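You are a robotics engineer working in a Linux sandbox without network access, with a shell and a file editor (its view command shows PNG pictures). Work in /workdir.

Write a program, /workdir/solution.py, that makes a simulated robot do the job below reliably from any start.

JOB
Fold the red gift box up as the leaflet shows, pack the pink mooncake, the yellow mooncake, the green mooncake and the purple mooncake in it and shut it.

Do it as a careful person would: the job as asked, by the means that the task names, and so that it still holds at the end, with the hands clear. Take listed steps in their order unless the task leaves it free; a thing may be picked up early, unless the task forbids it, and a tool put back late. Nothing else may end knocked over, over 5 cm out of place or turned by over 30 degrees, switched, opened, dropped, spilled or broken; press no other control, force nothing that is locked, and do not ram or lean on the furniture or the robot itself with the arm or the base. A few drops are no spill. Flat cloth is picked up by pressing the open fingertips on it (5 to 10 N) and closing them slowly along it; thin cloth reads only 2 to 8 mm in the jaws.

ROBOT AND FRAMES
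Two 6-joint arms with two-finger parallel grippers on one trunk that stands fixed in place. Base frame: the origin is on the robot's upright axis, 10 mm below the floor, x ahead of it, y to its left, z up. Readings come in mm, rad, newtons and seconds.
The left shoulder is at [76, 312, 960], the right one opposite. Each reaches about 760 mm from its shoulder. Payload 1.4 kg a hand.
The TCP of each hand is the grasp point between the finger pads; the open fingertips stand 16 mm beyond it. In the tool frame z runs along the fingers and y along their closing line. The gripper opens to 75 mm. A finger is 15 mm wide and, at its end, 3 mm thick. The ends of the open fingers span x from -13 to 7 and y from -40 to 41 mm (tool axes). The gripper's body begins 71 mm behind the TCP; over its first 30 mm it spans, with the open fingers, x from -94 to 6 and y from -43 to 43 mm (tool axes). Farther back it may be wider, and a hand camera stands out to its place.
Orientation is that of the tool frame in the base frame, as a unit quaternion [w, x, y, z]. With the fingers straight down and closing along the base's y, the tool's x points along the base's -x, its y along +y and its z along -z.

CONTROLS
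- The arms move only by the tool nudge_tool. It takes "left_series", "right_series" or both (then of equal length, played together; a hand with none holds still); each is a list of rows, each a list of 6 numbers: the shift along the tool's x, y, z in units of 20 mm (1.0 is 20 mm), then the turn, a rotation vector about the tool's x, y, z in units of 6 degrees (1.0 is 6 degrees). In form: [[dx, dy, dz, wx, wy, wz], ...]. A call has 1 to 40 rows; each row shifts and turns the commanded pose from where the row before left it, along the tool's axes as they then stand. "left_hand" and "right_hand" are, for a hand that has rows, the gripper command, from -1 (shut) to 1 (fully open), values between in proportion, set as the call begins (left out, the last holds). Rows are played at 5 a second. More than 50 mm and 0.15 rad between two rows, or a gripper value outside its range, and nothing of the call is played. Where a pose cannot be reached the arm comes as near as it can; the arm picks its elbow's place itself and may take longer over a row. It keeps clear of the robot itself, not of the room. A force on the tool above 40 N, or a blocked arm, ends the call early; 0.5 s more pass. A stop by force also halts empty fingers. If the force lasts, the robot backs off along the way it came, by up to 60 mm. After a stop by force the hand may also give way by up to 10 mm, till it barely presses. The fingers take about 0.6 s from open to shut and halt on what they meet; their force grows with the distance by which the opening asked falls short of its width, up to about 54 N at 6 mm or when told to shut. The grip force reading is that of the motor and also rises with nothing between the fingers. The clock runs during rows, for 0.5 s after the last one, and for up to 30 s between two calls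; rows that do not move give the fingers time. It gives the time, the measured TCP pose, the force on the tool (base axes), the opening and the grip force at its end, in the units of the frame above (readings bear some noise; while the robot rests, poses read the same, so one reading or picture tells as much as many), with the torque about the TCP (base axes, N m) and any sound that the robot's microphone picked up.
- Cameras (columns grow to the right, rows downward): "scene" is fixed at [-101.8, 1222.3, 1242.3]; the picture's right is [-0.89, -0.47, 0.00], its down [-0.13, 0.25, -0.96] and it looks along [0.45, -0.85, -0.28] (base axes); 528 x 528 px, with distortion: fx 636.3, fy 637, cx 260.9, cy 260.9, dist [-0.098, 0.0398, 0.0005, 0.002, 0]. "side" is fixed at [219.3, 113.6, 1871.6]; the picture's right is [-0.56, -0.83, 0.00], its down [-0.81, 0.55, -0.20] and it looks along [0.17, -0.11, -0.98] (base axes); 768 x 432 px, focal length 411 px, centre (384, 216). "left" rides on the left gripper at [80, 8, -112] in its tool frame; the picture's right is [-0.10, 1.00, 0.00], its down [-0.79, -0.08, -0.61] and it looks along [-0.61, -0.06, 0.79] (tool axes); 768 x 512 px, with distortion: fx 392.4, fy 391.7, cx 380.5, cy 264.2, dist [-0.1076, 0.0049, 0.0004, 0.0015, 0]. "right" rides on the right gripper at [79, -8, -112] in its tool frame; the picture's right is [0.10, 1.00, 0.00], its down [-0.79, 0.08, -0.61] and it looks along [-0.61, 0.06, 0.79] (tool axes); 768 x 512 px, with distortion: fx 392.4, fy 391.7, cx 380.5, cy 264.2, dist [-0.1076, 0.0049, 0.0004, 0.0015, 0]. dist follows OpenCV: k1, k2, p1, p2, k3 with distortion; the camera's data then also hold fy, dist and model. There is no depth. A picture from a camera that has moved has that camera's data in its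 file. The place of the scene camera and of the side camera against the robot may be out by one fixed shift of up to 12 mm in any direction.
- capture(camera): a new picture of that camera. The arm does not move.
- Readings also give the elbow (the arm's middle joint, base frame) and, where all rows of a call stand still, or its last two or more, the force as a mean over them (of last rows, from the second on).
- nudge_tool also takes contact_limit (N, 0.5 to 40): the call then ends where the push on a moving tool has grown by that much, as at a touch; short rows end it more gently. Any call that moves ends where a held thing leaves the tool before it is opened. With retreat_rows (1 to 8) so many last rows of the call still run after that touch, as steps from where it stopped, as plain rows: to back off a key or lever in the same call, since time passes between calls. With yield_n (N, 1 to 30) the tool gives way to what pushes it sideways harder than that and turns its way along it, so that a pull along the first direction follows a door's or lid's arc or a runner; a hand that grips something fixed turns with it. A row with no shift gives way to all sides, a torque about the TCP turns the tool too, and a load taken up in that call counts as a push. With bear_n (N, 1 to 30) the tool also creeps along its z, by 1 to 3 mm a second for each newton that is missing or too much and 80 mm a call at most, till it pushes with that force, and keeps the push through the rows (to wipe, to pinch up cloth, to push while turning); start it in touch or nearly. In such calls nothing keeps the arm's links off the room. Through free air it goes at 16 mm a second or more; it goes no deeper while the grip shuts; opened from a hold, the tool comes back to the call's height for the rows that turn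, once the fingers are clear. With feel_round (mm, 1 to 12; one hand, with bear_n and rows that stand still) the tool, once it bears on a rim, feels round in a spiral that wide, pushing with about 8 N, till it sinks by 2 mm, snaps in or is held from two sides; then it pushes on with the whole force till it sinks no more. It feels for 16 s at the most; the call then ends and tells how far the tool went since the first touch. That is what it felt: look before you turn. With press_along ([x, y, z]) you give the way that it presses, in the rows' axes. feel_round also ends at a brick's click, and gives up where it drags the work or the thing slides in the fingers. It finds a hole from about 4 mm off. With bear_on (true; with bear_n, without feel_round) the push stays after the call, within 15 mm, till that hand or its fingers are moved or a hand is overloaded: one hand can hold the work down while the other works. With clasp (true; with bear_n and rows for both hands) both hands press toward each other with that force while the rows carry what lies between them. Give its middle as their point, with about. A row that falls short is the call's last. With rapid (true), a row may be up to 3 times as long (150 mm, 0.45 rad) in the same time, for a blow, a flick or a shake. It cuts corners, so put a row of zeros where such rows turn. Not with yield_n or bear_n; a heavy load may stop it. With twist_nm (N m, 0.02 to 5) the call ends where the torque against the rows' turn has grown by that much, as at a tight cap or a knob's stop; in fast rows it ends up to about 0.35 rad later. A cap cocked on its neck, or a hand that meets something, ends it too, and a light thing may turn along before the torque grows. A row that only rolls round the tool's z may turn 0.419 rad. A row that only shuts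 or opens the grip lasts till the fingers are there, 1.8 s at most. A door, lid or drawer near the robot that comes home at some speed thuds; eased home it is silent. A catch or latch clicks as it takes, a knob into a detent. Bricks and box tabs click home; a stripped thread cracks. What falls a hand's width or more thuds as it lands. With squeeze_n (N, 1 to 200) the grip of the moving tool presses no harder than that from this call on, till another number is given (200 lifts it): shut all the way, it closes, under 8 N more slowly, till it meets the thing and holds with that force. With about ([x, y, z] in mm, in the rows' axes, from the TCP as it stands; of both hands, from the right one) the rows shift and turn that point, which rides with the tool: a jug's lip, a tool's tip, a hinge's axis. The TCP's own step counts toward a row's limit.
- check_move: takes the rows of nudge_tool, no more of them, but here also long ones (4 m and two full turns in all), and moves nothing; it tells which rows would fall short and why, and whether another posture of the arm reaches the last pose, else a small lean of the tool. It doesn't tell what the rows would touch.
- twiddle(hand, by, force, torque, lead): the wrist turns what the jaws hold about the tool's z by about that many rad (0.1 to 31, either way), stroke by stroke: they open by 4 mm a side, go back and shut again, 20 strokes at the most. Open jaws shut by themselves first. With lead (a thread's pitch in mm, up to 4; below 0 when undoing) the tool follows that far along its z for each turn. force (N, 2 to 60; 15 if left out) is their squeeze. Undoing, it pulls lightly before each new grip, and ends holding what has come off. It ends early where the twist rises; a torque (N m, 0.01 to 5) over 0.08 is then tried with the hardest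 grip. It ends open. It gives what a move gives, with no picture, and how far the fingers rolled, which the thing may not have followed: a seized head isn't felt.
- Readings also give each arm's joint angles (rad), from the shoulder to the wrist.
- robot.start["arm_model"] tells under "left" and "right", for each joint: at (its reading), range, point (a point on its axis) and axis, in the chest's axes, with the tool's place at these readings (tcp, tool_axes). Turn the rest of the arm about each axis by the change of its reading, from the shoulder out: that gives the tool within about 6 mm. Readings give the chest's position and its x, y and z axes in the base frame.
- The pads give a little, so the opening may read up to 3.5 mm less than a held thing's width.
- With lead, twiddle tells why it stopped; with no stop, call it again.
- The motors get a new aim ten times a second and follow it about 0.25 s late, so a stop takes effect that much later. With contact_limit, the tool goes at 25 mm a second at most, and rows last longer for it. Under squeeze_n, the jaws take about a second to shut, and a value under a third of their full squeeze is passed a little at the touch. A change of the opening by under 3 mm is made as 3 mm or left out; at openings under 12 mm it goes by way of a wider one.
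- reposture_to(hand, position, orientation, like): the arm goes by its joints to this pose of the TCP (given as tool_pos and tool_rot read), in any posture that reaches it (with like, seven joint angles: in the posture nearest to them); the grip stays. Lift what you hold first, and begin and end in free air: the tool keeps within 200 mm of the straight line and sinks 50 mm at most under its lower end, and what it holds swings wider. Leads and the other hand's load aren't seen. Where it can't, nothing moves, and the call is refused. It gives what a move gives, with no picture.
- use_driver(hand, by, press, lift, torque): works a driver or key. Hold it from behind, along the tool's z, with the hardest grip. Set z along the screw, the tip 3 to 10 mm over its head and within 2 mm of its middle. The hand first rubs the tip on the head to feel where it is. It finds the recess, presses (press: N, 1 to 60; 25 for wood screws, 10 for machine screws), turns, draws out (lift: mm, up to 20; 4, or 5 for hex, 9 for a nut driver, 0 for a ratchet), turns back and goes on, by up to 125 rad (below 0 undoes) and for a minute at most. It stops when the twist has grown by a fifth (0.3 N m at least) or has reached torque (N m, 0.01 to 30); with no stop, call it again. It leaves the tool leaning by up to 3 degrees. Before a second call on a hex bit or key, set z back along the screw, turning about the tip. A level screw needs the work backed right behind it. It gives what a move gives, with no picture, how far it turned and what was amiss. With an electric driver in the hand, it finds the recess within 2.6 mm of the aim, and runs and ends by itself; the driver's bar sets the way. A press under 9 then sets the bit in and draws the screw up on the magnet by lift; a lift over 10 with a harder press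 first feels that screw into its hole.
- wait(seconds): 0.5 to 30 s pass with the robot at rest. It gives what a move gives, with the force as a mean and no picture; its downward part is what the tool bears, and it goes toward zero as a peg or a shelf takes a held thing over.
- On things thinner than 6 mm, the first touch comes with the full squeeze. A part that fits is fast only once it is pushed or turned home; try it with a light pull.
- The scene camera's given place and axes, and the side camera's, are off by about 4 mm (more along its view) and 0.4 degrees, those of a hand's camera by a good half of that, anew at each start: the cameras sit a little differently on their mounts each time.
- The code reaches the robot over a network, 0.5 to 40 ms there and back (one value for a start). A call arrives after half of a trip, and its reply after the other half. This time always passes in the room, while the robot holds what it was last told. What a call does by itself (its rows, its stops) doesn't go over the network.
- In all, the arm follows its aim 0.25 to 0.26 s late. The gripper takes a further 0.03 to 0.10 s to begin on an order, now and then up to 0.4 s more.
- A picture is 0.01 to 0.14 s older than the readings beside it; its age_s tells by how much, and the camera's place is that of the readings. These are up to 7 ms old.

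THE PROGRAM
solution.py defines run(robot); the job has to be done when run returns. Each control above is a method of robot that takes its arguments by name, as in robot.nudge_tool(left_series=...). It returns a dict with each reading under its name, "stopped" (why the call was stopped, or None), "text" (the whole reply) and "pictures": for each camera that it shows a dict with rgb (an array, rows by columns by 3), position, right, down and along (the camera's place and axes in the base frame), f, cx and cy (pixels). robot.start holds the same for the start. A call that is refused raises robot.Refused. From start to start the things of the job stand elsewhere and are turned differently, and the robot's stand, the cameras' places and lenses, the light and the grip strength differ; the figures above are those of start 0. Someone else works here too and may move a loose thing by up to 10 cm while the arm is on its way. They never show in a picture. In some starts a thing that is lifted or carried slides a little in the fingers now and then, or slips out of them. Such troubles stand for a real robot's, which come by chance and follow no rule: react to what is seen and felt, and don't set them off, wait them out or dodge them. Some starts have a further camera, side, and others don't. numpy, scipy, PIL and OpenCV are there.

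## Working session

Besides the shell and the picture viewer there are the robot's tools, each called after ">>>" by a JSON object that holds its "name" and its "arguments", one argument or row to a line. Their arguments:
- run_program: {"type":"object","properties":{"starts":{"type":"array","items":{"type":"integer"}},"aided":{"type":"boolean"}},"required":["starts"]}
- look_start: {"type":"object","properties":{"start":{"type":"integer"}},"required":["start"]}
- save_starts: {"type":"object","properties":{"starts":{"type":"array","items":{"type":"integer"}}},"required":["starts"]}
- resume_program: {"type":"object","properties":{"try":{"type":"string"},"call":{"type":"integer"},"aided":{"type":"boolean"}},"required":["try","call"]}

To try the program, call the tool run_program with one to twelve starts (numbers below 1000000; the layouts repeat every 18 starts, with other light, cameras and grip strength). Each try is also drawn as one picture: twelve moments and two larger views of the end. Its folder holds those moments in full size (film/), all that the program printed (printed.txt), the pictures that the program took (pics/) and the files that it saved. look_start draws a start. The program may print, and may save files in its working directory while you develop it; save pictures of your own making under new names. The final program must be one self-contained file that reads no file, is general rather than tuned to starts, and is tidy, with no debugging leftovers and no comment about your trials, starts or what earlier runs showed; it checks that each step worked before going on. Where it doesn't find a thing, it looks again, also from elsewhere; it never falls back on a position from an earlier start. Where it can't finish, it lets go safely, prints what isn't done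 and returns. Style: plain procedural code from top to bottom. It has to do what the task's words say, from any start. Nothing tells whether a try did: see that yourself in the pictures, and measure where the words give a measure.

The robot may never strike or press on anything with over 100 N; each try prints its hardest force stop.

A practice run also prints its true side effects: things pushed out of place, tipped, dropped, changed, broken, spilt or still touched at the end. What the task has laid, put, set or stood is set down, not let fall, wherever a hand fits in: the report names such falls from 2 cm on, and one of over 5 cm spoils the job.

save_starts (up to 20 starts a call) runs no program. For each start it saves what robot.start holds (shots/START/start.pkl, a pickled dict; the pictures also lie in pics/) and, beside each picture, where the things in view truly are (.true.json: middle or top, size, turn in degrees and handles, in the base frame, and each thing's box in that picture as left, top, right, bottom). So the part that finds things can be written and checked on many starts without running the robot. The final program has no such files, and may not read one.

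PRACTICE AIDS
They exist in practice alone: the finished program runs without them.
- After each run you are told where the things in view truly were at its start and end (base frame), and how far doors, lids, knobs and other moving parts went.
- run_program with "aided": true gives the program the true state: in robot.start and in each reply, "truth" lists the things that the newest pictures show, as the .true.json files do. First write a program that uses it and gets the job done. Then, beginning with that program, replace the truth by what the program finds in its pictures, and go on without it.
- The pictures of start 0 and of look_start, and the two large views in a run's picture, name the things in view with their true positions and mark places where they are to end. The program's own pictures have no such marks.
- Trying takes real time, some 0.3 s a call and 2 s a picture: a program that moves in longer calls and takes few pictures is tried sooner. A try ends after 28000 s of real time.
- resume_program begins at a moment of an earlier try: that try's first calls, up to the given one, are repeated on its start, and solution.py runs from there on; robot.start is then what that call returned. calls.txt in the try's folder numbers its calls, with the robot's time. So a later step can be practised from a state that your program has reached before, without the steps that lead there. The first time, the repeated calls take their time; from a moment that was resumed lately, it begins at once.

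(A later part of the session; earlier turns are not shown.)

>>> {"name": "run_program", "arguments": {
  "starts": [91,54,57,58,61,62,64,65,67,71],
  "aided": true
}}

```text
start 91: the program ran to its end; ended at 980 s after 556 calls; force stops 1, the hardest at 40 N; side effects: none; picture: runs/090_start91/film.png
truly, at the start (base frame, mm): red gift box middle [333.0, -282.0, 733.0], turned -99.0 degrees; pink mooncake middle [237.0, -540.0, 743.0], turned 10.0 degrees; red gift box inside top [337.0, -283.0, 734.0], turned -99.0 degrees; yellow mooncake middle [508.0, -553.0, 743.0], turned 121.0 degrees; green mooncake middle [643.0, -143.0, 743.0], turned 172.0 degrees; purple mooncake middle [448.0, -28.0, 743.0], turned -154.0 degrees; red gift box right inner wall middle [306.0, -462.0, 733.0], turned to 0.0 degrees (shut 90.0, open 0.0); red gift box right wall top middle [311.0, -430.0, 733.0], turned to 0.0 degrees (shut 90.0, open 0.0); red gift box right outer wall middle [315.0, -398.0, 733.0], turned to 0.0 degrees (shut 90.0, open 0.0); red gift box right back ear middle [407.0, -408.0, 733.0], turned to 0.0 degrees (shut 90.0, open 0.0); red gift box right front ear middle [225.0, -380.0, 733.0], turned to -0.0 degrees (shut 90.0, open 0.0); red gift box right lid wing middle [502.0, -408.0, 733.0], turned to 0.0 degrees (shut 90.0, open 0.0); red gift box back wall middle [425.0, -296.0, 733.0], turned to -0.0 degrees (shut 90.0, open 0.0); red gift box front wall middle [242.0, -268.0, 733.0], turned to 0.0 degrees (shut 90.0, open 0.0); red gift box lid middle [516.0, -310.0, 733.0], turned to -0.0 degrees (shut 90.0, open 0.0); red gift box left outer wall middle [351.0, -166.0, 733.0], turned to 0.0 degrees (shut 90.0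, open 0.0)
truly, at the end (base frame, mm): red gift box middle [439.0, -126.0, 733.0], turned -87.0 degrees; red gift box right wall top middle [443.0, -212.0, 791.0], turned to 85.2 degrees (shut 90.0, open 0.0); red gift box right outer wall middle [443.0, -215.0, 762.0], turned to 89.5 degrees (shut 90.0, open 0.0); red gift box right inner wall middle [443.0, -208.0, 763.0], turned to 94.0 degrees (shut 90.0, open 0.0); red gift box right lid wing middle [442.0, -201.0, 767.0], turned to 96.9 degrees (shut 90.0, open 0.0); red gift box front wall middle [375.0, -129.0, 762.0], turned to 89.2 degrees (shut 90.0, open 0.0); red gift box tuck flap middle [378.0, -129.0, 761.0], turned to 88.4 degrees (shut 90.0, open 0.0); red gift box lid middle [440.0, -126.0, 789.0], turned to 91.2 degrees (shut 90.0, open 0.0)
truly, parts that move: red gift box right inner wall turns from 90 (shut) to 0 (open) degrees: 0 at the start, 0 to 109.6 on the way, 94 at the end; red gift box right wall top turns from 90 (shut) to 0 (open) degrees: 0 at the start, 0 to 98.9 on the way, 85.2 at the end; red gift box right outer wall turns from 90 (shut) to 0 (open) degrees: 0 at the start, 0 to 90.7 on the way, 89.5 at the end; red gift box right back ear turns from 90 (shut) to 0 (open) degrees: 0 at the start, -29.2 to 143.6 on the way, 89.6 at the end; red gift box right front ear turns from 90 (shut) to 0 (open) degrees: -0 at the start, -0 to 152.4 on the way, 89.6 at the end; red gift box right lid wing turns from 90 (shut) to 0 (open) degrees: 0 at the start, 0 to 172 on the way, 96.9 at the end; red gift box back wall turns from 90 (shut) to 0 (open) degrees: -0 at the start, -0 to 148.6 on the way, 90.9 at the end; red gift box front wall turns from 90 (shut) to 0 (open) degrees: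 0 at the start, 0 to 126.8 on the way, 89.2 at the end

start 54: the program ran to its end; ended at 892 s after 523 calls; force stops 0; side effects: none; picture: runs/090_start54/film.png
truly, at the start (base frame, mm): red gift box middle [467.0, 12.0, 748.0], turned -39.0 degrees; pink mooncake middle [532.0, -319.0, 758.0], turned -118.0 degrees; red gift box inside top [469.0, 15.0, 749.0], turned -39.0 degrees; yellow mooncake middle [694.0, -177.0, 758.0], turned 18.0 degrees; green mooncake middle [547.0, 448.0, 758.0], turned 84.0 degrees; purple mooncake middle [439.0, 315.0, 758.0], turned 92.0 degrees; red gift box left inner wall middle [326.0, 127.0, 748.0], turned to 0.0 degrees (shut 90.0, open 0.0); red gift box left wall top middle [351.0, 107.0, 748.0], turned to 0.0 degrees (shut 90.0, open 0.0); red gift box left outer wall middle [376.0, 86.0, 748.0], turned to 0.0 degrees (shut 90.0, open 0.0); red gift box left back ear middle [437.0, 155.0, 748.0], turned to 0.0 degrees (shut 90.0, open 0.0); red gift box left front ear middle [321.0, 13.0, 748.0], turned to -0.0 degrees (shut 90.0, open 0.0); red gift box left lid wing middle [509.0, 218.0, 748.0], turned to 0.0 degrees (shut 90.0, open 0.0); red gift box back wall middle [526.0, 84.0, 748.0], turned to -0.0 degrees (shut 90.0, open 0.0); red gift box front wall middle [408.0, -60.0, 748.0], turned to 0.0 degrees (shut 90.0, open 0.0); red gift box lid middle [584.0, 154.0, 748.0], turned to 0.0 degrees (shut 90.0, open 0.0); red gift box tuck flap middle [640.0, 222.0, 748.0], turned to -0.0 degrees (shut 90.0, open 0.0)
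truly, at the end (base frame, mm): red gift box middle [382.0, 19.0, 748.0], turned -87.0 degrees; red gift box left wall top middle [378.0, 104.0, 806.0], turned to 81.1 degrees (shut 90.0, open 0.0); red gift box left outer wall middle [378.0, 107.0, 777.0], turned to 89.6 degrees (shut 90.0, open 0.0); red gift box left inner wall middle [378.0, 100.0, 778.0], turned to 98.1 degrees (shut 90.0, open 0.0); red gift box right wall top middle [386.0, -66.0, 807.0], turned to 80.4 degrees (shut 90.0, open 0.0); red gift box right outer wall middle [386.0, -70.0, 777.0], turned to 89.6 degrees (shut 90.0, open 0.0); red gift box right inner wall middle [386.0, -63.0, 778.0], turned to 98.8 degrees (shut 90.0, open 0.0); red gift box right lid wing middle [385.0, -56.0, 782.0], turned to 96.9 degrees (shut 90.0, open 0.0)
truly, parts that move: red gift box left inner wall turns from 90 (shut) to 0 (open) degrees: 0 at the start, 0 to 109.8 on the way, 98.1 at the end; red gift box left wall top turns from 90 (shut) to 0 (open) degrees: 0 at the start, 0 to 98 on the way, 81.1 at the end; red gift box left outer wall turns from 90 (shut) to 0 (open) degrees: 0 at the start, -0.2 to 91.1 on the way, 89.6 at the end; red gift box left back ear turns from 90 (shut) to 0 (open) degrees: 0 at the start, -51 to 137.1 on the way, 89.6 at the end; red gift box left front ear turns from 90 (shut) to 0 (open) degrees: -0 at the start, -0 to 155.8 on the way, 89.6 at the end; red gift box left lid wing turns from 90 (shut) to 0 (open) degrees: 0 at the start, 0 to 172 on the way, 96.9 at the end; red gift box back wall turns from 90 (shut) to 0 (open) degrees: -0 at the start, -0 to 154.8 on the way, 91.3 at the end; red gift box front wall turns from 90 (shut) to 0 (open) degrees: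 0 at the start, 0 to 127.4 on the way, 89.1 at the end

start 57: the program ran to its end; ended at 876 s after 503 calls; force stops 0; side effects: none; picture: runs/090_start57/film.png
truly, at the start (base frame, mm): red gift box middle [452.0, -100.0, 746.0], turned -93.0 degrees; pink mooncake middle [568.0, -367.0, 756.0], turned 124.0 degrees; red gift box inside top [456.0, -100.0, 747.0], turned -93.0 degrees; yellow mooncake middle [717.0, -295.0, 756.0], turned -98.0 degrees; green mooncake middle [622.0, 297.0, 756.0], turned -172.0 degrees; purple mooncake middle [649.0, 83.0, 756.0], turned 179.0 degrees; red gift box right front ear middle [355.0, -209.0, 746.0], turned to -0.0 degrees (shut 90.0, open 0.0); red gift box right outer wall middle [447.0, -217.0, 746.0], turned to 0.0 degrees (shut 90.0, open 0.0); red gift box right wall top middle [445.0, -249.0, 746.0], turned to 0.0 degrees (shut 90.0, open 0.0); red gift box front wall middle [359.0, -95.0, 746.0], turned to 0.0 degrees (shut 90.0, open 0.0); red gift box right inner wall middle [444.0, -281.0, 746.0], turned to 0.0 degrees (shut 90.0, open 0.0); red gift box right back ear middle [538.0, -217.0, 746.0], turned to 0.0 degrees (shut 90.0, open 0.0); red gift box left front ear middle [366.0, 18.0, 746.0], turned to -0.0 degrees (shut 90.0, open 0.0); red gift box back wall middle [545.0, -104.0, 746.0], turned to -0.0 degrees (shut 90.0, open 0.0); red gift box left outer wall middle [457.0, 18.0, 746.0], turned to 0.0 degrees (shut 90.0, open 0.0); red gift box left wall top middle [459.0, 50.0, 746.0], turned to 0.0 degrees (shut 90.0, open 0.0)
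truly, at the end (base frame, mm): red gift box middle [394.0, -2.0, 746.0], turned -86.0 degrees; red gift box left wall top middle [389.0, 83.0, 804.0], turned to 86.5 degrees (shut 90.0, open 0.0); red gift box right wall top middle [400.0, -87.0, 804.0], turned to 83.1 degrees (shut 90.0, open 0.0); red gift box left outer wall middle [389.0, 87.0, 775.0], turned to 89.5 degrees (shut 90.0, open 0.0); red gift box left inner wall middle [389.0, 80.0, 776.0], turned to 92.8 degrees (shut 90.0, open 0.0); red gift box right outer wall middle [400.0, -90.0, 775.0], turned to 89.6 degrees (shut 90.0, open 0.0); red gift box right inner wall middle [399.0, -83.0, 776.0], turned to 96.1 degrees (shut 90.0, open 0.0); red gift box right lid wing middle [398.0, -75.0, 780.0], turned to 98.0 degrees (shut 90.0, open 0.0)
truly, parts that move: red gift box right front ear turns from 90 (shut) to 0 (open) degrees: -0 at the start, -0 to 156.4 on the way, 89.6 at the end; red gift box right outer wall turns from 90 (shut) to 0 (open) degrees: 0 at the start, 0 to 90.6 on the way, 89.6 at the end; red gift box right wall top turns from 90 (shut) to 0 (open) degrees: 0 at the start, 0 to 98.1 on the way, 83.1 at the end; red gift box front wall turns from 90 (shut) to 0 (open) degrees: 0 at the start, 0 to 127.5 on the way, 89.1 at the end; red gift box right inner wall turns from 90 (shut) to 0 (open) degrees: 0 at the start, 0 to 109.6 on the way, 96.1 at the end; red gift box right back ear turns from 90 (shut) to 0 (open) degrees: 0 at the start, -40.3 to 137.4 on the way, 89.6 at the end; red gift box left front ear turns from 90 (shut) to 0 (open) degrees: -0 at the start, -0 to 154.7 on the way, 89.6 at the end; red gift box back wall turns from 90 (shut) to 0 (open) degrees: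 -0 at the start, -0.1 to 151.6 on the way, 91.3 at the end

start 58: the program ran to its end; ended at 1250 s after 729 calls; force stops 0; side effects: none; picture: runs/090_start58/film.png
truly, at the start (base frame, mm): red gift box middle [421.0, 64.0, 747.0], turned -78.0 degrees; pink mooncake middle [597.0, -219.0, 757.0], turned -142.0 degrees; red gift box inside top [425.0, 65.0, 748.0], turned -78.0 degrees; yellow mooncake middle [491.0, -309.0, 757.0], turned -46.0 degrees; green mooncake middle [519.0, 353.0, 757.0], turned 104.0 degrees; purple mooncake middle [690.0, 253.0, 757.0], turned 15.0 degrees; red gift box left outer wall middle [396.0, 179.0, 747.0], turned to 0.0 degrees (shut 90.0, open 0.0); red gift box left wall top middle [390.0, 210.0, 747.0], turned to 0.0 degrees (shut 90.0, open 0.0); red gift box left front ear middle [308.0, 155.0, 747.0], turned to -0.0 degrees (shut 90.0, open 0.0); red gift box left inner wall middle [383.0, 242.0, 747.0], turned to 0.0 degrees (shut 90.0, open 0.0); red gift box right front ear middle [356.0, -66.0, 747.0], turned to -0.0 degrees (shut 90.0, open 0.0); red gift box left back ear middle [487.0, 194.0, 747.0], turned to 0.0 degrees (shut 90.0, open 0.0); red gift box front wall middle [331.0, 44.0, 747.0], turned to 0.0 degrees (shut 90.0, open 0.0); red gift box right inner wall middle [460.0, -114.0, 747.0], turned to 0.0 degrees (shut 90.0, open 0.0); red gift box right wall top middle [453.0, -82.0, 747.0], turned to 0.0 degrees (shut 90.0, open 0.0); red gift box right outer wall middle [446.0, -51.0, 747.0], turned to 0.0 degrees (shut 90.0, open 0.0)
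truly, at the end (base frame, mm): red gift box middle [415.0, 7.0, 747.0], turned -89.0 degrees; red gift box left wall top middle [413.0, 93.0, 805.0], turned to 80.4 degrees (shut 90.0, open 0.0); red gift box left outer wall middle [413.0, 96.0, 776.0], turned to 89.6 degrees (shut 90.0, open 0.0); red gift box right wall top middle [416.0, -78.0, 805.0], turned to 80.6 degrees (shut 90.0, open 0.0); red gift box left inner wall middle [413.0, 89.0, 777.0], turned to 98.8 degrees (shut 90.0, open 0.0); red gift box right outer wall middle [416.0, -81.0, 776.0], turned to 89.6 degrees (shut 90.0, open 0.0); red gift box right inner wall middle [416.0, -74.0, 777.0], turned to 98.6 degrees (shut 90.0, open 0.0); red gift box right lid wing middle [415.0, -67.0, 781.0], turned to 96.9 degrees (shut 90.0, open 0.0)
truly, parts that move: red gift box left outer wall turns from 90 (shut) to 0 (open) degrees: 0 at the start, -0.1 to 91 on the way, 89.6 at the end; red gift box left wall top turns from 90 (shut) to 0 (open) degrees: 0 at the start, 0 to 97.9 on the way, 80.4 at the end; red gift box left front ear turns from 90 (shut) to 0 (open) degrees: -0 at the start, -0 to 156.1 on the way, 89.6 at the end; red gift box left inner wall turns from 90 (shut) to 0 (open) degrees: 0 at the start, 0 to 108 on the way, 98.8 at the end; red gift box right front ear turns from 90 (shut) to 0 (open) degrees: -0 at the start, -0 to 152 on the way, 89.6 at the end; red gift box left back ear turns from 90 (shut) to 0 (open) degrees: 0 at the start, -40.5 to 136.4 on the way, 89.6 at the end; red gift box front wall turns from 90 (shut) to 0 (open) degrees: 0 at the start, 0 to 127.2 on the way, 89.1 at the end; red gift box right inner wall turns from 90 (shut) to 0 (open) degrees: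 0 at the start, 0 to 108.9 on the way, 98.6 at the end
Trouble: the back wall did not rise
Trouble: the back wall did not rise

start 61: the program ran to its end; ended at 999 s after 589 calls; force stops 0; side effects: none; picture: runs/090_start61/film.png
truly, at the start (base frame, mm): red gift box middle [440.0, -61.0, 751.0], turned 112.0 degrees; pink mooncake middle [480.0, -344.0, 762.0], turned -97.0 degrees; red gift box inside top [437.0, -62.0, 753.0], turned 112.0 degrees; yellow mooncake middle [382.0, -325.0, 762.0], turned -172.0 degrees; green mooncake middle [446.0, 249.0, 762.0], turned 101.0 degrees; purple mooncake middle [399.0, 321.0, 762.0], turned -62.0 degrees; red gift box lid middle [269.0, -130.0, 751.0], turned to -0.0 degrees (shut 90.0, open 0.0); red gift box back wall middle [354.0, -96.0, 751.0], turned to -0.0 degrees (shut 90.0, open 0.0); red gift box left lid wing middle [304.0, -222.0, 751.0], turned to 0.0 degrees (shut 90.0, open 0.0); red gift box left back ear middle [397.0, -200.0, 751.0], turned to 0.0 degrees (shut 90.0, open 0.0); red gift box tuck flap middle [188.0, -162.0, 751.0], turned to -0.0 degrees (shut 90.0, open 0.0); red gift box right lid wing middle [231.0, -39.0, 751.0], turned to 0.0 degrees (shut 90.0, open 0.0); red gift box right back ear middle [313.0, 10.0, 751.0], turned to 0.0 degrees (shut 90.0, open 0.0); red gift box right inner wall middle [373.0, 108.0, 751.0], turned to 0.0 degrees (shut 90.0, open 0.0); red gift box left outer wall middle [484.0, -170.0, 751.0], turned to 0.0 degrees (shut 90.0, open 0.0); red gift box right wall top middle [384.0, 78.0, 751.0], turned to 0.0 degrees (shut 90.0, open 0.0)
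truly, at the end (base frame, mm): red gift box middle [411.0, -3.0, 751.0], turned -86.0 degrees; red gift box left wall top middle [405.0, 82.0, 810.0], turned to 80.6 degrees (shut 90.0, open 0.0); red gift box right wall top middle [416.0, -88.0, 810.0], turned to 82.7 degrees (shut 90.0, open 0.0); red gift box left outer wall middle [405.0, 85.0, 780.0], turned to 89.6 degrees (shut 90.0, open 0.0); red gift box left inner wall middle [406.0, 78.0, 782.0], turned to 98.6 degrees (shut 90.0, open 0.0); red gift box right outer wall middle [417.0, -92.0, 780.0], turned to 89.6 degrees (shut 90.0, open 0.0); red gift box right inner wall middle [416.0, -85.0, 782.0], turned to 96.5 degrees (shut 90.0, open 0.0); red gift box right lid wing middle [415.0, -78.0, 785.0], turned to 96.0 degrees (shut 90.0, open 0.0)
truly, parts that move: red gift box lid turns from 90 (shut) to 0 (open) degrees: -0 at the start, -34.8 to 90.9 on the way, 90.9 at the end; red gift box back wall turns from 90 (shut) to 0 (open) degrees: -0 at the start, -0 to 150.5 on the way, 91.3 at the end; red gift box left lid wing turns from 90 (shut) to 0 (open) degrees: 0 at the start, 0 to 172 on the way, 96 at the end; red gift box left back ear turns from 90 (shut) to 0 (open) degrees: 0 at the start, -36.1 to 139.5 on the way, 89.6 at the end; red gift box tuck flap turns from 90 (shut) to 0 (open) degrees: -0 at the start, -0.2 to 113 on the way, 88.7 at the end; red gift box right lid wing turns from 90 (shut) to 0 (open) degrees: 0 at the start, 0 to 172 on the way, 96 at the end; red gift box right back ear turns from 90 (shut) to 0 (open) degrees: 0 at the start, -36.1 to 140.3 on the way, 89.6 at the end; red gift box right inner wall turns from 90 (shut) to 0 (open) degrees: 0 at the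 start, 0 to 109.9 on the way, 96.5 at the end

start 62: the program ran to its end; ended at 888 s after 516 calls; force stops 0; side effects: none; picture: runs/090_start62/film.png
truly, at the start (base frame, mm): red gift box middle [445.0, -82.0, 737.0], turned -70.0 degrees; pink mooncake middle [639.0, -233.0, 747.0], turned -145.0 degrees; red gift box inside top [449.0, -80.0, 738.0], turned -70.0 degrees; yellow mooncake middle [546.0, -392.0, 747.0], turned 51.0 degrees; green mooncake middle [669.0, 116.0, 747.0], turned -87.0 degrees; purple mooncake middle [622.0, 226.0, 747.0], turned -11.0 degrees; red gift box right front ear middle [397.0, -220.0, 737.0], turned to -0.0 degrees (shut 90.0, open 0.0); red gift box front wall middle [358.0, -113.0, 737.0], turned to 0.0 degrees (shut 90.0, open 0.0); red gift box right outer wall middle [485.0, -192.0, 737.0], turned to 0.0 degrees (shut 90.0, open 0.0); red gift box right wall top middle [496.0, -223.0, 737.0], turned to 0.0 degrees (shut 90.0, open 0.0); red gift box right inner wall middle [507.0, -253.0, 737.0], turned to 0.0 degrees (shut 90.0, open 0.0); red gift box left front ear middle [321.0, -6.0, 737.0], turned to -0.0 degrees (shut 90.0, open 0.0); red gift box right back ear middle [570.0, -158.0, 737.0], turned to 0.0 degrees (shut 90.0, open 0.0); red gift box left outer wall middle [405.0, 29.0, 737.0], turned to 0.0 degrees (shut 90.0, open 0.0); red gift box back wall middle [533.0, -50.0, 737.0], turned to -0.0 degrees (shut 90.0, open 0.0); red gift box left wall top middle [395.0, 59.0, 737.0], turned to 0.0 degrees (shut 90.0, open 0.0)
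truly, at the end (base frame, mm): red gift box middle [406.0, -3.0, 737.0], turned -91.0 degrees; red gift box right wall top middle [404.0, -88.0, 796.0], turned to 79.9 degrees (shut 90.0, open 0.0); red gift box right outer wall middle [404.0, -91.0, 766.0], turned to 89.6 degrees (shut 90.0, open 0.0); red gift box left wall top middle [408.0, 82.0, 795.0], turned to 80.7 degrees (shut 90.0, open 0.0); red gift box right inner wall middle [404.0, -84.0, 768.0], turned to 99.3 degrees (shut 90.0, open 0.0); red gift box left outer wall middle [408.0, 85.0, 766.0], turned to 89.6 degrees (shut 90.0, open 0.0); red gift box left inner wall middle [408.0, 78.0, 767.0], turned to 98.5 degrees (shut 90.0, open 0.0)
truly, parts that move: red gift box right front ear turns from 90 (shut) to 0 (open) degrees: -0 at the start, -0 to 155.8 on the way, 89.6 at the end; red gift box front wall turns from 90 (shut) to 0 (open) degrees: 0 at the start, 0 to 126.8 on the way, 89.1 at the end; red gift box right outer wall turns from 90 (shut) to 0 (open) degrees: 0 at the start, 0 to 90.9 on the way, 89.6 at the end; red gift box right wall top turns from 90 (shut) to 0 (open) degrees: 0 at the start, 0 to 98.8 on the way, 79.9 at the end; red gift box right inner wall turns from 90 (shut) to 0 (open) degrees: 0 at the start, 0 to 109.9 on the way, 99.3 at the end; red gift box left front ear turns from 90 (shut) to 0 (open) degrees: -0 at the start, -0 to 153.6 on the way, 89.6 at the end; red gift box right back ear turns from 90 (shut) to 0 (open) degrees: 0 at the start, -48 to 138.1 on the way, 89.6 at the end; red gift box left outer wall turns from 90 (shut) to 0 (open) degrees: 0 at the start, -0.1 to 90.9 on the way, 89.6 at the end

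start 64: the program ran to its end; ended at 875 s after 507 calls; force stops 0; side effects: none; picture: runs/090_start64/film.png
truly, at the start (base frame, mm): red gift box middle [369.0, -25.0, 748.0], turned -121.0 degrees; pink mooncake middle [447.0, -441.0, 759.0], turned 140.0 degrees; red gift box inside top [372.0, -27.0, 750.0], turned -121.0 degrees; yellow mooncake middle [213.0, -436.0, 759.0], turned -173.0 degrees; green mooncake middle [454.0, 228.0, 759.0], turned -88.0 degrees; purple mooncake middle [603.0, 117.0, 759.0], turned -36.0 degrees; red gift box right back ear middle [388.0, -170.0, 748.0], turned to 0.0 degrees (shut 90.0, open 0.0); red gift box right inner wall middle [275.0, -180.0, 748.0], turned to 0.0 degrees (shut 90.0, open 0.0); red gift box right wall top middle [291.0, -153.0, 748.0], turned to 0.0 degrees (shut 90.0, open 0.0); red gift box right lid wing middle [477.0, -206.0, 748.0], turned to 0.0 degrees (shut 90.0, open 0.0); red gift box right outer wall middle [308.0, -125.0, 748.0], turned to 0.0 degrees (shut 90.0, open 0.0); red gift box back wall middle [448.0, -73.0, 748.0], turned to -0.0 degrees (shut 90.0, open 0.0); red gift box right front ear middle [231.0, -74.0, 748.0], turned to -0.0 degrees (shut 90.0, open 0.0); red gift box lid middle [526.0, -121.0, 748.0], turned to -0.0 degrees (shut 90.0, open 0.0); red gift box tuck flap middle [601.0, -166.0, 748.0], turned to -0.0 degrees (shut 90.0, open 0.0); red gift box front wall middle [290.0, 23.0, 748.0], turned to 0.0 degrees (shut 90.0, open 0.0)
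truly, at the end (base frame, mm): red gift box middle [405.0, 14.0, 748.0], turned -89.0 degrees; red gift box left wall top middle [403.0, 99.0, 807.0], turned to 82.1 degrees (shut 90.0, open 0.0); red gift box left outer wall middle [403.0, 103.0, 777.0], turned to 89.6 degrees (shut 90.0, open 0.0); red gift box left inner wall middle [403.0, 96.0, 778.0], turned to 97.1 degrees (shut 90.0, open 0.0); red gift box right wall top middle [406.0, -71.0, 807.0], turned to 80.1 degrees (shut 90.0, open 0.0); red gift box right outer wall middle [406.0, -74.0, 777.0], turned to 89.6 degrees (shut 90.0, open 0.0); red gift box right inner wall middle [406.0, -67.0, 779.0], turned to 99.1 degrees (shut 90.0, open 0.0)
truly, parts that move: red gift box right back ear turns from 90 (shut) to 0 (open) degrees: 0 at the start, -46.1 to 140.2 on the way, 89.6 at the end; red gift box right inner wall turns from 90 (shut) to 0 (open) degrees: 0 at the start, 0 to 109.4 on the way, 99.1 at the end; red gift box right wall top turns from 90 (shut) to 0 (open) degrees: 0 at the start, 0 to 98.1 on the way, 80.1 at the end; red gift box right lid wing turns from 90 (shut) to 0 (open) degrees: 0 at the start, 0 to 172 on the way, 96.9 at the end; red gift box right outer wall turns from 90 (shut) to 0 (open) degrees: 0 at the start, 0 to 90.5 on the way, 89.6 at the end; red gift box back wall turns from 90 (shut) to 0 (open) degrees: -0 at the start, -0 to 153.3 on the way, 91.3 at the end; red gift box right front ear turns from 90 (shut) to 0 (open) degrees: -0 at the start, -0 to 151.7 on the way, 89.6 at the end; red gift box lid turns from 90 (shut) to 0 (open) degrees: -0 at the start, -33.9 to 90.8 on the way, 90.8 at the end

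start 65: the program ran to its end; ended at 982 s after 590 calls; force stops 0; side effects: none; picture: runs/090_start65/film.png
truly, at the start (base frame, mm): red gift box middle [423.0, 29.0, 742.0], turned 49.0 degrees; pink mooncake middle [402.0, -219.0, 753.0], turned -53.0 degrees; red gift box inside top [420.0, 31.0, 744.0], turned 49.0 degrees; yellow mooncake middle [518.0, -167.0, 753.0], turned -28.0 degrees; green mooncake middle [263.0, 449.0, 753.0], turned 153.0 degrees; purple mooncake middle [392.0, 369.0, 753.0], turned -93.0 degrees; red gift box lid middle [284.0, 150.0, 742.0], turned to 0.0 degrees (shut 90.0, open 0.0); red gift box tuck flap middle [218.0, 207.0, 742.0], turned to -0.0 degrees (shut 90.0, open 0.0); red gift box right lid wing middle [347.0, 225.0, 742.0], turned to 0.0 degrees (shut 90.0, open 0.0); red gift box back wall middle [353.0, 90.0, 742.0], turned to -0.0 degrees (shut 90.0, open 0.0); red gift box left lid wing middle [218.0, 77.0, 742.0], turned to 0.0 degrees (shut 90.0, open 0.0); red gift box right back ear middle [428.0, 175.0, 742.0], turned to 0.0 degrees (shut 90.0, open 0.0); red gift box left back ear middle [279.0, 3.0, 742.0], turned to 0.0 degrees (shut 90.0, open 0.0); red gift box right outer wall middle [500.0, 117.0, 742.0], turned to 0.0 degrees (shut 90.0, open 0.0); red gift box right wall top middle [521.0, 142.0, 742.0], turned to 0.0 degrees (shut 90.0, open 0.0); red gift box left outer wall middle [346.0, -60.0, 742.0], turned to 0.0 degrees (shut 90.0, open 0.0)
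truly, at the end (base frame, mm): red gift box middle [410.0, 12.0, 742.0], turned -87.0 degrees; red gift box left wall top middle [405.0, 97.0, 801.0], turned to 80.2 degrees (shut 90.0, open 0.0); red gift box left outer wall middle [404.0, 100.0, 772.0], turned to 89.6 degrees (shut 90.0, open 0.0); red gift box left inner wall middle [405.0, 93.0, 773.0], turned to 98.9 degrees (shut 90.0, open 0.0); red gift box right wall top middle [415.0, -73.0, 801.0], turned to 81.6 degrees (shut 90.0, open 0.0); red gift box right outer wall middle [415.0, -77.0, 772.0], turned to 89.6 degrees (shut 90.0, open 0.0); red gift box right inner wall middle [414.0, -70.0, 773.0], turned to 97.7 degrees (shut 90.0, open 0.0)
truly, parts that move: red gift box lid turns from 90 (shut) to 0 (open) degrees: 0 at the start, -34.8 to 90.8 on the way, 90.8 at the end; red gift box tuck flap turns from 90 (shut) to 0 (open) degrees: -0 at the start, -0 to 112.1 on the way, 88.8 at the end; red gift box right lid wing turns from 90 (shut) to 0 (open) degrees: 0 at the start, 0 to 172 on the way, 96 at the end; red gift box back wall turns from 90 (shut) to 0 (open) degrees: -0 at the start, -0 to 152.6 on the way, 91.3 at the end; red gift box left lid wing turns from 90 (shut) to 0 (open) degrees: 0 at the start, 0 to 172 on the way, 96 at the end; red gift box right back ear turns from 90 (shut) to 0 (open) degrees: 0 at the start, -43.6 to 139.7 on the way, 89.6 at the end; red gift box left back ear turns from 90 (shut) to 0 (open) degrees: 0 at the start, -43.6 to 137.4 on the way, 89.6 at the end; red gift box right outer wall turns from 90 (shut) to 0 (open) degrees: 0 at the start, 0 to 90.6 on the way, 89.6 at the end
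Trouble: a hand could not get to where it was sent

start 67: the program ran to its end; ended at 848 s after 492 calls; force stops 0; side effects: none; picture: runs/090_start67/film.png
truly, at the start (base frame, mm): red gift box middle [436.0, -150.0, 737.0], turned -105.0 degrees; pink mooncake middle [391.0, -436.0, 747.0], turned -80.0 degrees; red gift box inside top [440.0, -151.0, 738.0], turned -105.0 degrees; yellow mooncake middle [538.0, -383.0, 747.0], turned -133.0 degrees; green mooncake middle [672.0, 8.0, 747.0], turned 6.0 degrees; purple mooncake middle [402.0, 122.0, 747.0], turned 22.0 degrees; red gift box left front ear middle [377.0, -16.0, 737.0], turned to -0.0 degrees (shut 90.0, open 0.0); red gift box right front ear middle [318.0, -236.0, 737.0], turned to -0.0 degrees (shut 90.0, open 0.0); red gift box front wall middle [347.0, -126.0, 737.0], turned to 0.0 degrees (shut 90.0, open 0.0); red gift box right wall top middle [398.0, -295.0, 737.0], turned to 0.0 degrees (shut 90.0, open 0.0); red gift box right outer wall middle [406.0, -263.0, 737.0], turned to 0.0 degrees (shut 90.0, open 0.0); red gift box right inner wall middle [389.0, -325.0, 737.0], turned to 0.0 degrees (shut 90.0, open 0.0); red gift box left outer wall middle [467.0, -36.0, 737.0], turned to 0.0 degrees (shut 90.0, open 0.0); red gift box left wall top middle [475.0, -5.0, 737.0], turned to 0.0 degrees (shut 90.0, open 0.0); red gift box left inner wall middle [483.0, 26.0, 737.0], turned to 0.0 degrees (shut 90.0, open 0.0); red gift box right back ear middle [496.0, -283.0, 737.0], turned to 0.0 degrees (shut 90.0, open 0.0)
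truly, at the end (base frame, mm): red gift box middle [401.0, 1.0, 737.0], turned -90.0 degrees; red gift box left wall top middle [401.0, 86.0, 795.0], turned to 85.9 degrees (shut 90.0, open 0.0); red gift box right wall top middle [402.0, -84.0, 795.0], turned to 85.5 degrees (shut 90.0, open 0.0); red gift box left outer wall middle [401.0, 90.0, 766.0], turned to 89.5 degrees (shut 90.0, open 0.0); red gift box right outer wall middle [402.0, -87.0, 766.0], turned to 89.5 degrees (shut 90.0, open 0.0); red gift box left inner wall middle [401.0, 83.0, 767.0], turned to 93.4 degrees (shut 90.0, open 0.0); red gift box right inner wall middle [402.0, -80.0, 767.0], turned to 93.8 degrees (shut 90.0, open 0.0); red gift box right lid wing middle [401.0, -73.0, 771.0], turned to 96.9 degrees (shut 90.0, open 0.0)
truly, parts that move: red gift box left front ear turns from 90 (shut) to 0 (open) degrees: -0 at the start, -0 to 155.3 on the way, 89.6 at the end; red gift box right front ear turns from 90 (shut) to 0 (open) degrees: -0 at the start, -0 to 155.9 on the way, 89.6 at the end; red gift box front wall turns from 90 (shut) to 0 (open) degrees: 0 at the start, 0 to 127.1 on the way, 89.1 at the end; red gift box right wall top turns from 90 (shut) to 0 (open) degrees: 0 at the start, 0 to 98.2 on the way, 85.5 at the end; red gift box right outer wall turns from 90 (shut) to 0 (open) degrees: 0 at the start, 0 to 91 on the way, 89.5 at the end; red gift box right inner wall turns from 90 (shut) to 0 (open) degrees: 0 at the start, 0 to 109.7 on the way, 93.8 at the end; red gift box left outer wall turns from 90 (shut) to 0 (open) degrees: 0 at the start, -0.1 to 91.2 on the way, 89.5 at the end; red gift box left wall top turns from 90 (shut) to 0 (open) degrees: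 0 at the start, 0 to 97.8 on the way, 85.9 at the end

start 71: the program ran to its end; ended at 931 s after 545 calls; force stops 0; side effects: none; picture: runs/090_start71/film.png
truly, at the start (base frame, mm): red gift box middle [437.0, -250.0, 732.0], turned 15.0 degrees; pink mooncake middle [225.0, -467.0, 742.0], turned -168.0 degrees; red gift box inside top [436.0, -246.0, 733.0], turned 15.0 degrees; yellow mooncake middle [454.0, -611.0, 742.0], turned -156.0 degrees; green mooncake middle [553.0, -28.0, 742.0], turned 101.0 degrees; purple mooncake middle [574.0, 69.0, 742.0], turned 143.0 degrees; red gift box left front ear middle [351.0, -367.0, 732.0], turned to -0.0 degrees (shut 90.0, open 0.0); red gift box left inner wall middle [261.0, -295.0, 732.0], turned to 0.0 degrees (shut 90.0, open 0.0); red gift box left wall top middle [292.0, -287.0, 732.0], turned to 0.0 degrees (shut 90.0, open 0.0); red gift box left outer wall middle [323.0, -279.0, 732.0], turned to 0.0 degrees (shut 90.0, open 0.0); red gift box front wall middle [461.0, -339.0, 732.0], turned to 0.0 degrees (shut 90.0, open 0.0); red gift box left back ear middle [304.0, -189.0, 732.0], turned to 0.0 degrees (shut 90.0, open 0.0); red gift box back wall middle [414.0, -159.0, 732.0], turned to -0.0 degrees (shut 90.0, open 0.0); red gift box tuck flap middle [368.0, 14.0, 732.0], turned to -0.0 degrees (shut 90.0, open 0.0); red gift box right front ear middle [570.0, -310.0, 732.0], turned to -0.0 degrees (shut 90.0, open 0.0); red gift box left lid wing middle [295.0, -94.0, 732.0], turned to 0.0 degrees (shut 90.0, open 0.0)
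truly, at the end (base frame, mm): red gift box middle [410.0, -2.0, 732.0], turned -92.0 degrees; red gift box right wall top middle [407.0, -87.0, 791.0], turned to 80.3 degrees (shut 90.0, open 0.0); red gift box left wall top middle [413.0, 83.0, 790.0], turned to 80.8 degrees (shut 90.0, open 0.0); red gift box right outer wall middle [407.0, -91.0, 761.0], turned to 89.6 degrees (shut 90.0, open 0.0); red gift box left outer wall middle [413.0, 86.0, 761.0], turned to 89.6 degrees (shut 90.0, open 0.0); red gift box right inner wall middle [407.0, -84.0, 763.0], turned to 98.9 degrees (shut 90.0, open 0.0); red gift box left inner wall middle [412.0, 79.0, 762.0], turned to 98.4 degrees (shut 90.0, open 0.0)
truly, parts that move: red gift box left front ear turns from 90 (shut) to 0 (open) degrees: -0 at the start, -0 to 150.9 on the way, 89.6 at the end; red gift box left inner wall turns from 90 (shut) to 0 (open) degrees: 0 at the start, 0 to 109.3 on the way, 98.4 at the end; red gift box left wall top turns from 90 (shut) to 0 (open) degrees: 0 at the start, 0 to 98 on the way, 80.8 at the end; red gift box left outer wall turns from 90 (shut) to 0 (open) degrees: 0 at the start, -0.1 to 90.9 on the way, 89.6 at the end; red gift box front wall turns from 90 (shut) to 0 (open) degrees: 0 at the start, 0 to 127.4 on the way, 89.1 at the end; red gift box left back ear turns from 90 (shut) to 0 (open) degrees: 0 at the start, -47.3 to 139.2 on the way, 89.6 at the end; red gift box back wall turns from 90 (shut) to 0 (open) degrees: -0 at the start, -0 to 153.7 on the way, 91.3 at the end; red gift box tuck flap turns from 90 (shut) to 0 (open) degrees: -0 at the start, -0.7 to 113.7 on the way, 88.8 at the end
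```

```bash
cd /workdir && ./q 090; grep -h "^END" runs/090*/out.txt | sed 's/BL=[^ ]*//' | grep -o "[GPY]M=[^ ]*\|RGB=[^ ]*" | paste - - - - -; ls runs | tail -15
```

```text
54 |0 |55 |124 |157 |175 |193 |242 |275 c, c 315:RWT12-12,RFE86-8 c, c |336 |423 |500 t=892 L=91 LIW=98 LLW=97 RIW=99 RLW=97 TF=89
57 |0 |51 |88 |121 |139 |157 |206 |239 c, c c, c |308 |403 |480 t=876 L=91 LIW=93 LLW=98 RIW=96 RLW=98 TF=89
58 |0 |53 |78 **MISHAP the back wall did not rise **MISHAP the back wall did not rise |331 |349 |367 |416 |449 457:LWT12-12,RFE86-9 c, c c, c |510 pi? |629 |706 t=1250 L=91 LIW=99 LLW=97 RIW=99 RLW=97 TF=89
61 |0 |55 |194 |227 |245 |262 |311 |344 c, c c, c |407 |489 |566 t=999 L=91 LIW=99 LLW=96 RIW=96 RLW=96 TF=89
62 |0 |53 |98 |131 |149 |167 |216 |249 c, c c, c |319 |416 |493 t=888 L=91 LIW=98 LLW=97 RIW=99 RLW=97 TF=89
64 |0 |55 |89 |122 |140 |158 |207 |240 c, c c, c |309 |407 |484 t=875 L=91 LIW=97 LLW=97 RIW=99 RLW=97 TF=89
65 |0 |55 |145 |178 |196 |214 |263 |296 c, c c, c |360 OOR left ** |490 |567 t=982 L=91 LIW=99 LLW=96 RIW=98 RLW=96 TF=89
67 |0 |47 |90 |123 |141 |159 |208 |241 c, c c, c |312 |392 |469 t=848 L=91 LIW=93 LLW=97 RIW=94 RLW=97 TF=89
71 |0 |45 |131 |164 |182 |200 |249 |282 c, c c, c |345 |445 |522 t=931 L=91 LIW=98 LLW=97 RIW=99 RLW=97 TF=89
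91 |0 |43 |88 |121 |139 |156 |224 OOR left **PACKED pink True False |436 456:LLW53+17 |513 **MISHAP stopped in row 19 (right hand): the force on the tool passed its limit at 40 N (the readings  t=980 L=91 LIW=94 LLW=97 RIW=94 RLW=97 TF=88
GM=415,51,761/91	PM=358,51,761/85	PM=417,-12,761/-86	RGB=382,19,748/-87	YM=363,-16,761/9
GM=428,31,759/-177	PM=371,28,759/178	PM=434,-31,759/94	RGB=394,-2,746/-86	YM=372,-35,759/-86
GM=452,40,760/91	PM=394,40,760/-3	PM=453,-23,760/-178	RGB=415,7,747/-89	YM=394,-25,760/-90
GM=447,30,765/94	PM=389,26,765/-90	PM=446,-32,765/-85	RGB=411,-3,751/-86	YM=393,-37,765/-173
GM=442,28,750/-90	PM=388,26,750/-4	PM=440,-36,750/179	RGB=406,-3,737/-91	YM=387,-33,750/93
GM=442,45,762/-89	PM=383,46,762/2	PM=442,-14,762/-177	RGB=405,14,748/-89	YM=383,-14,762/91
GM=445,43,756/3	PM=384,42,756/-86	PM=446,-19,756/-85	RGB=410,12,742/-87	YM=387,-21,756/3
GM=439,34,750/0	PM=381,34,750/85	PM=437,-27,750/-89	RGB=401,1,737/-90	YM=378,-29,750/-91
GM=449,29,745/88	PM=389,29,745/88	PM=443,-32,745/89	RGB=410,-2,732/-92	YM=388,-32,745/-92
GM=475,-93,746/-177	PM=417,-94,746/-178	PM=477,-154,746/93	RGB=439,-126,733/-87	YM=421,-158,746/-176
086_start52
086_start53
089_start109
089_start55
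089_start73
090_start54
090_start57
090_start58
090_start61
090_start62
090_start64
090_start65
090_start67
090_start71
090_start91
```

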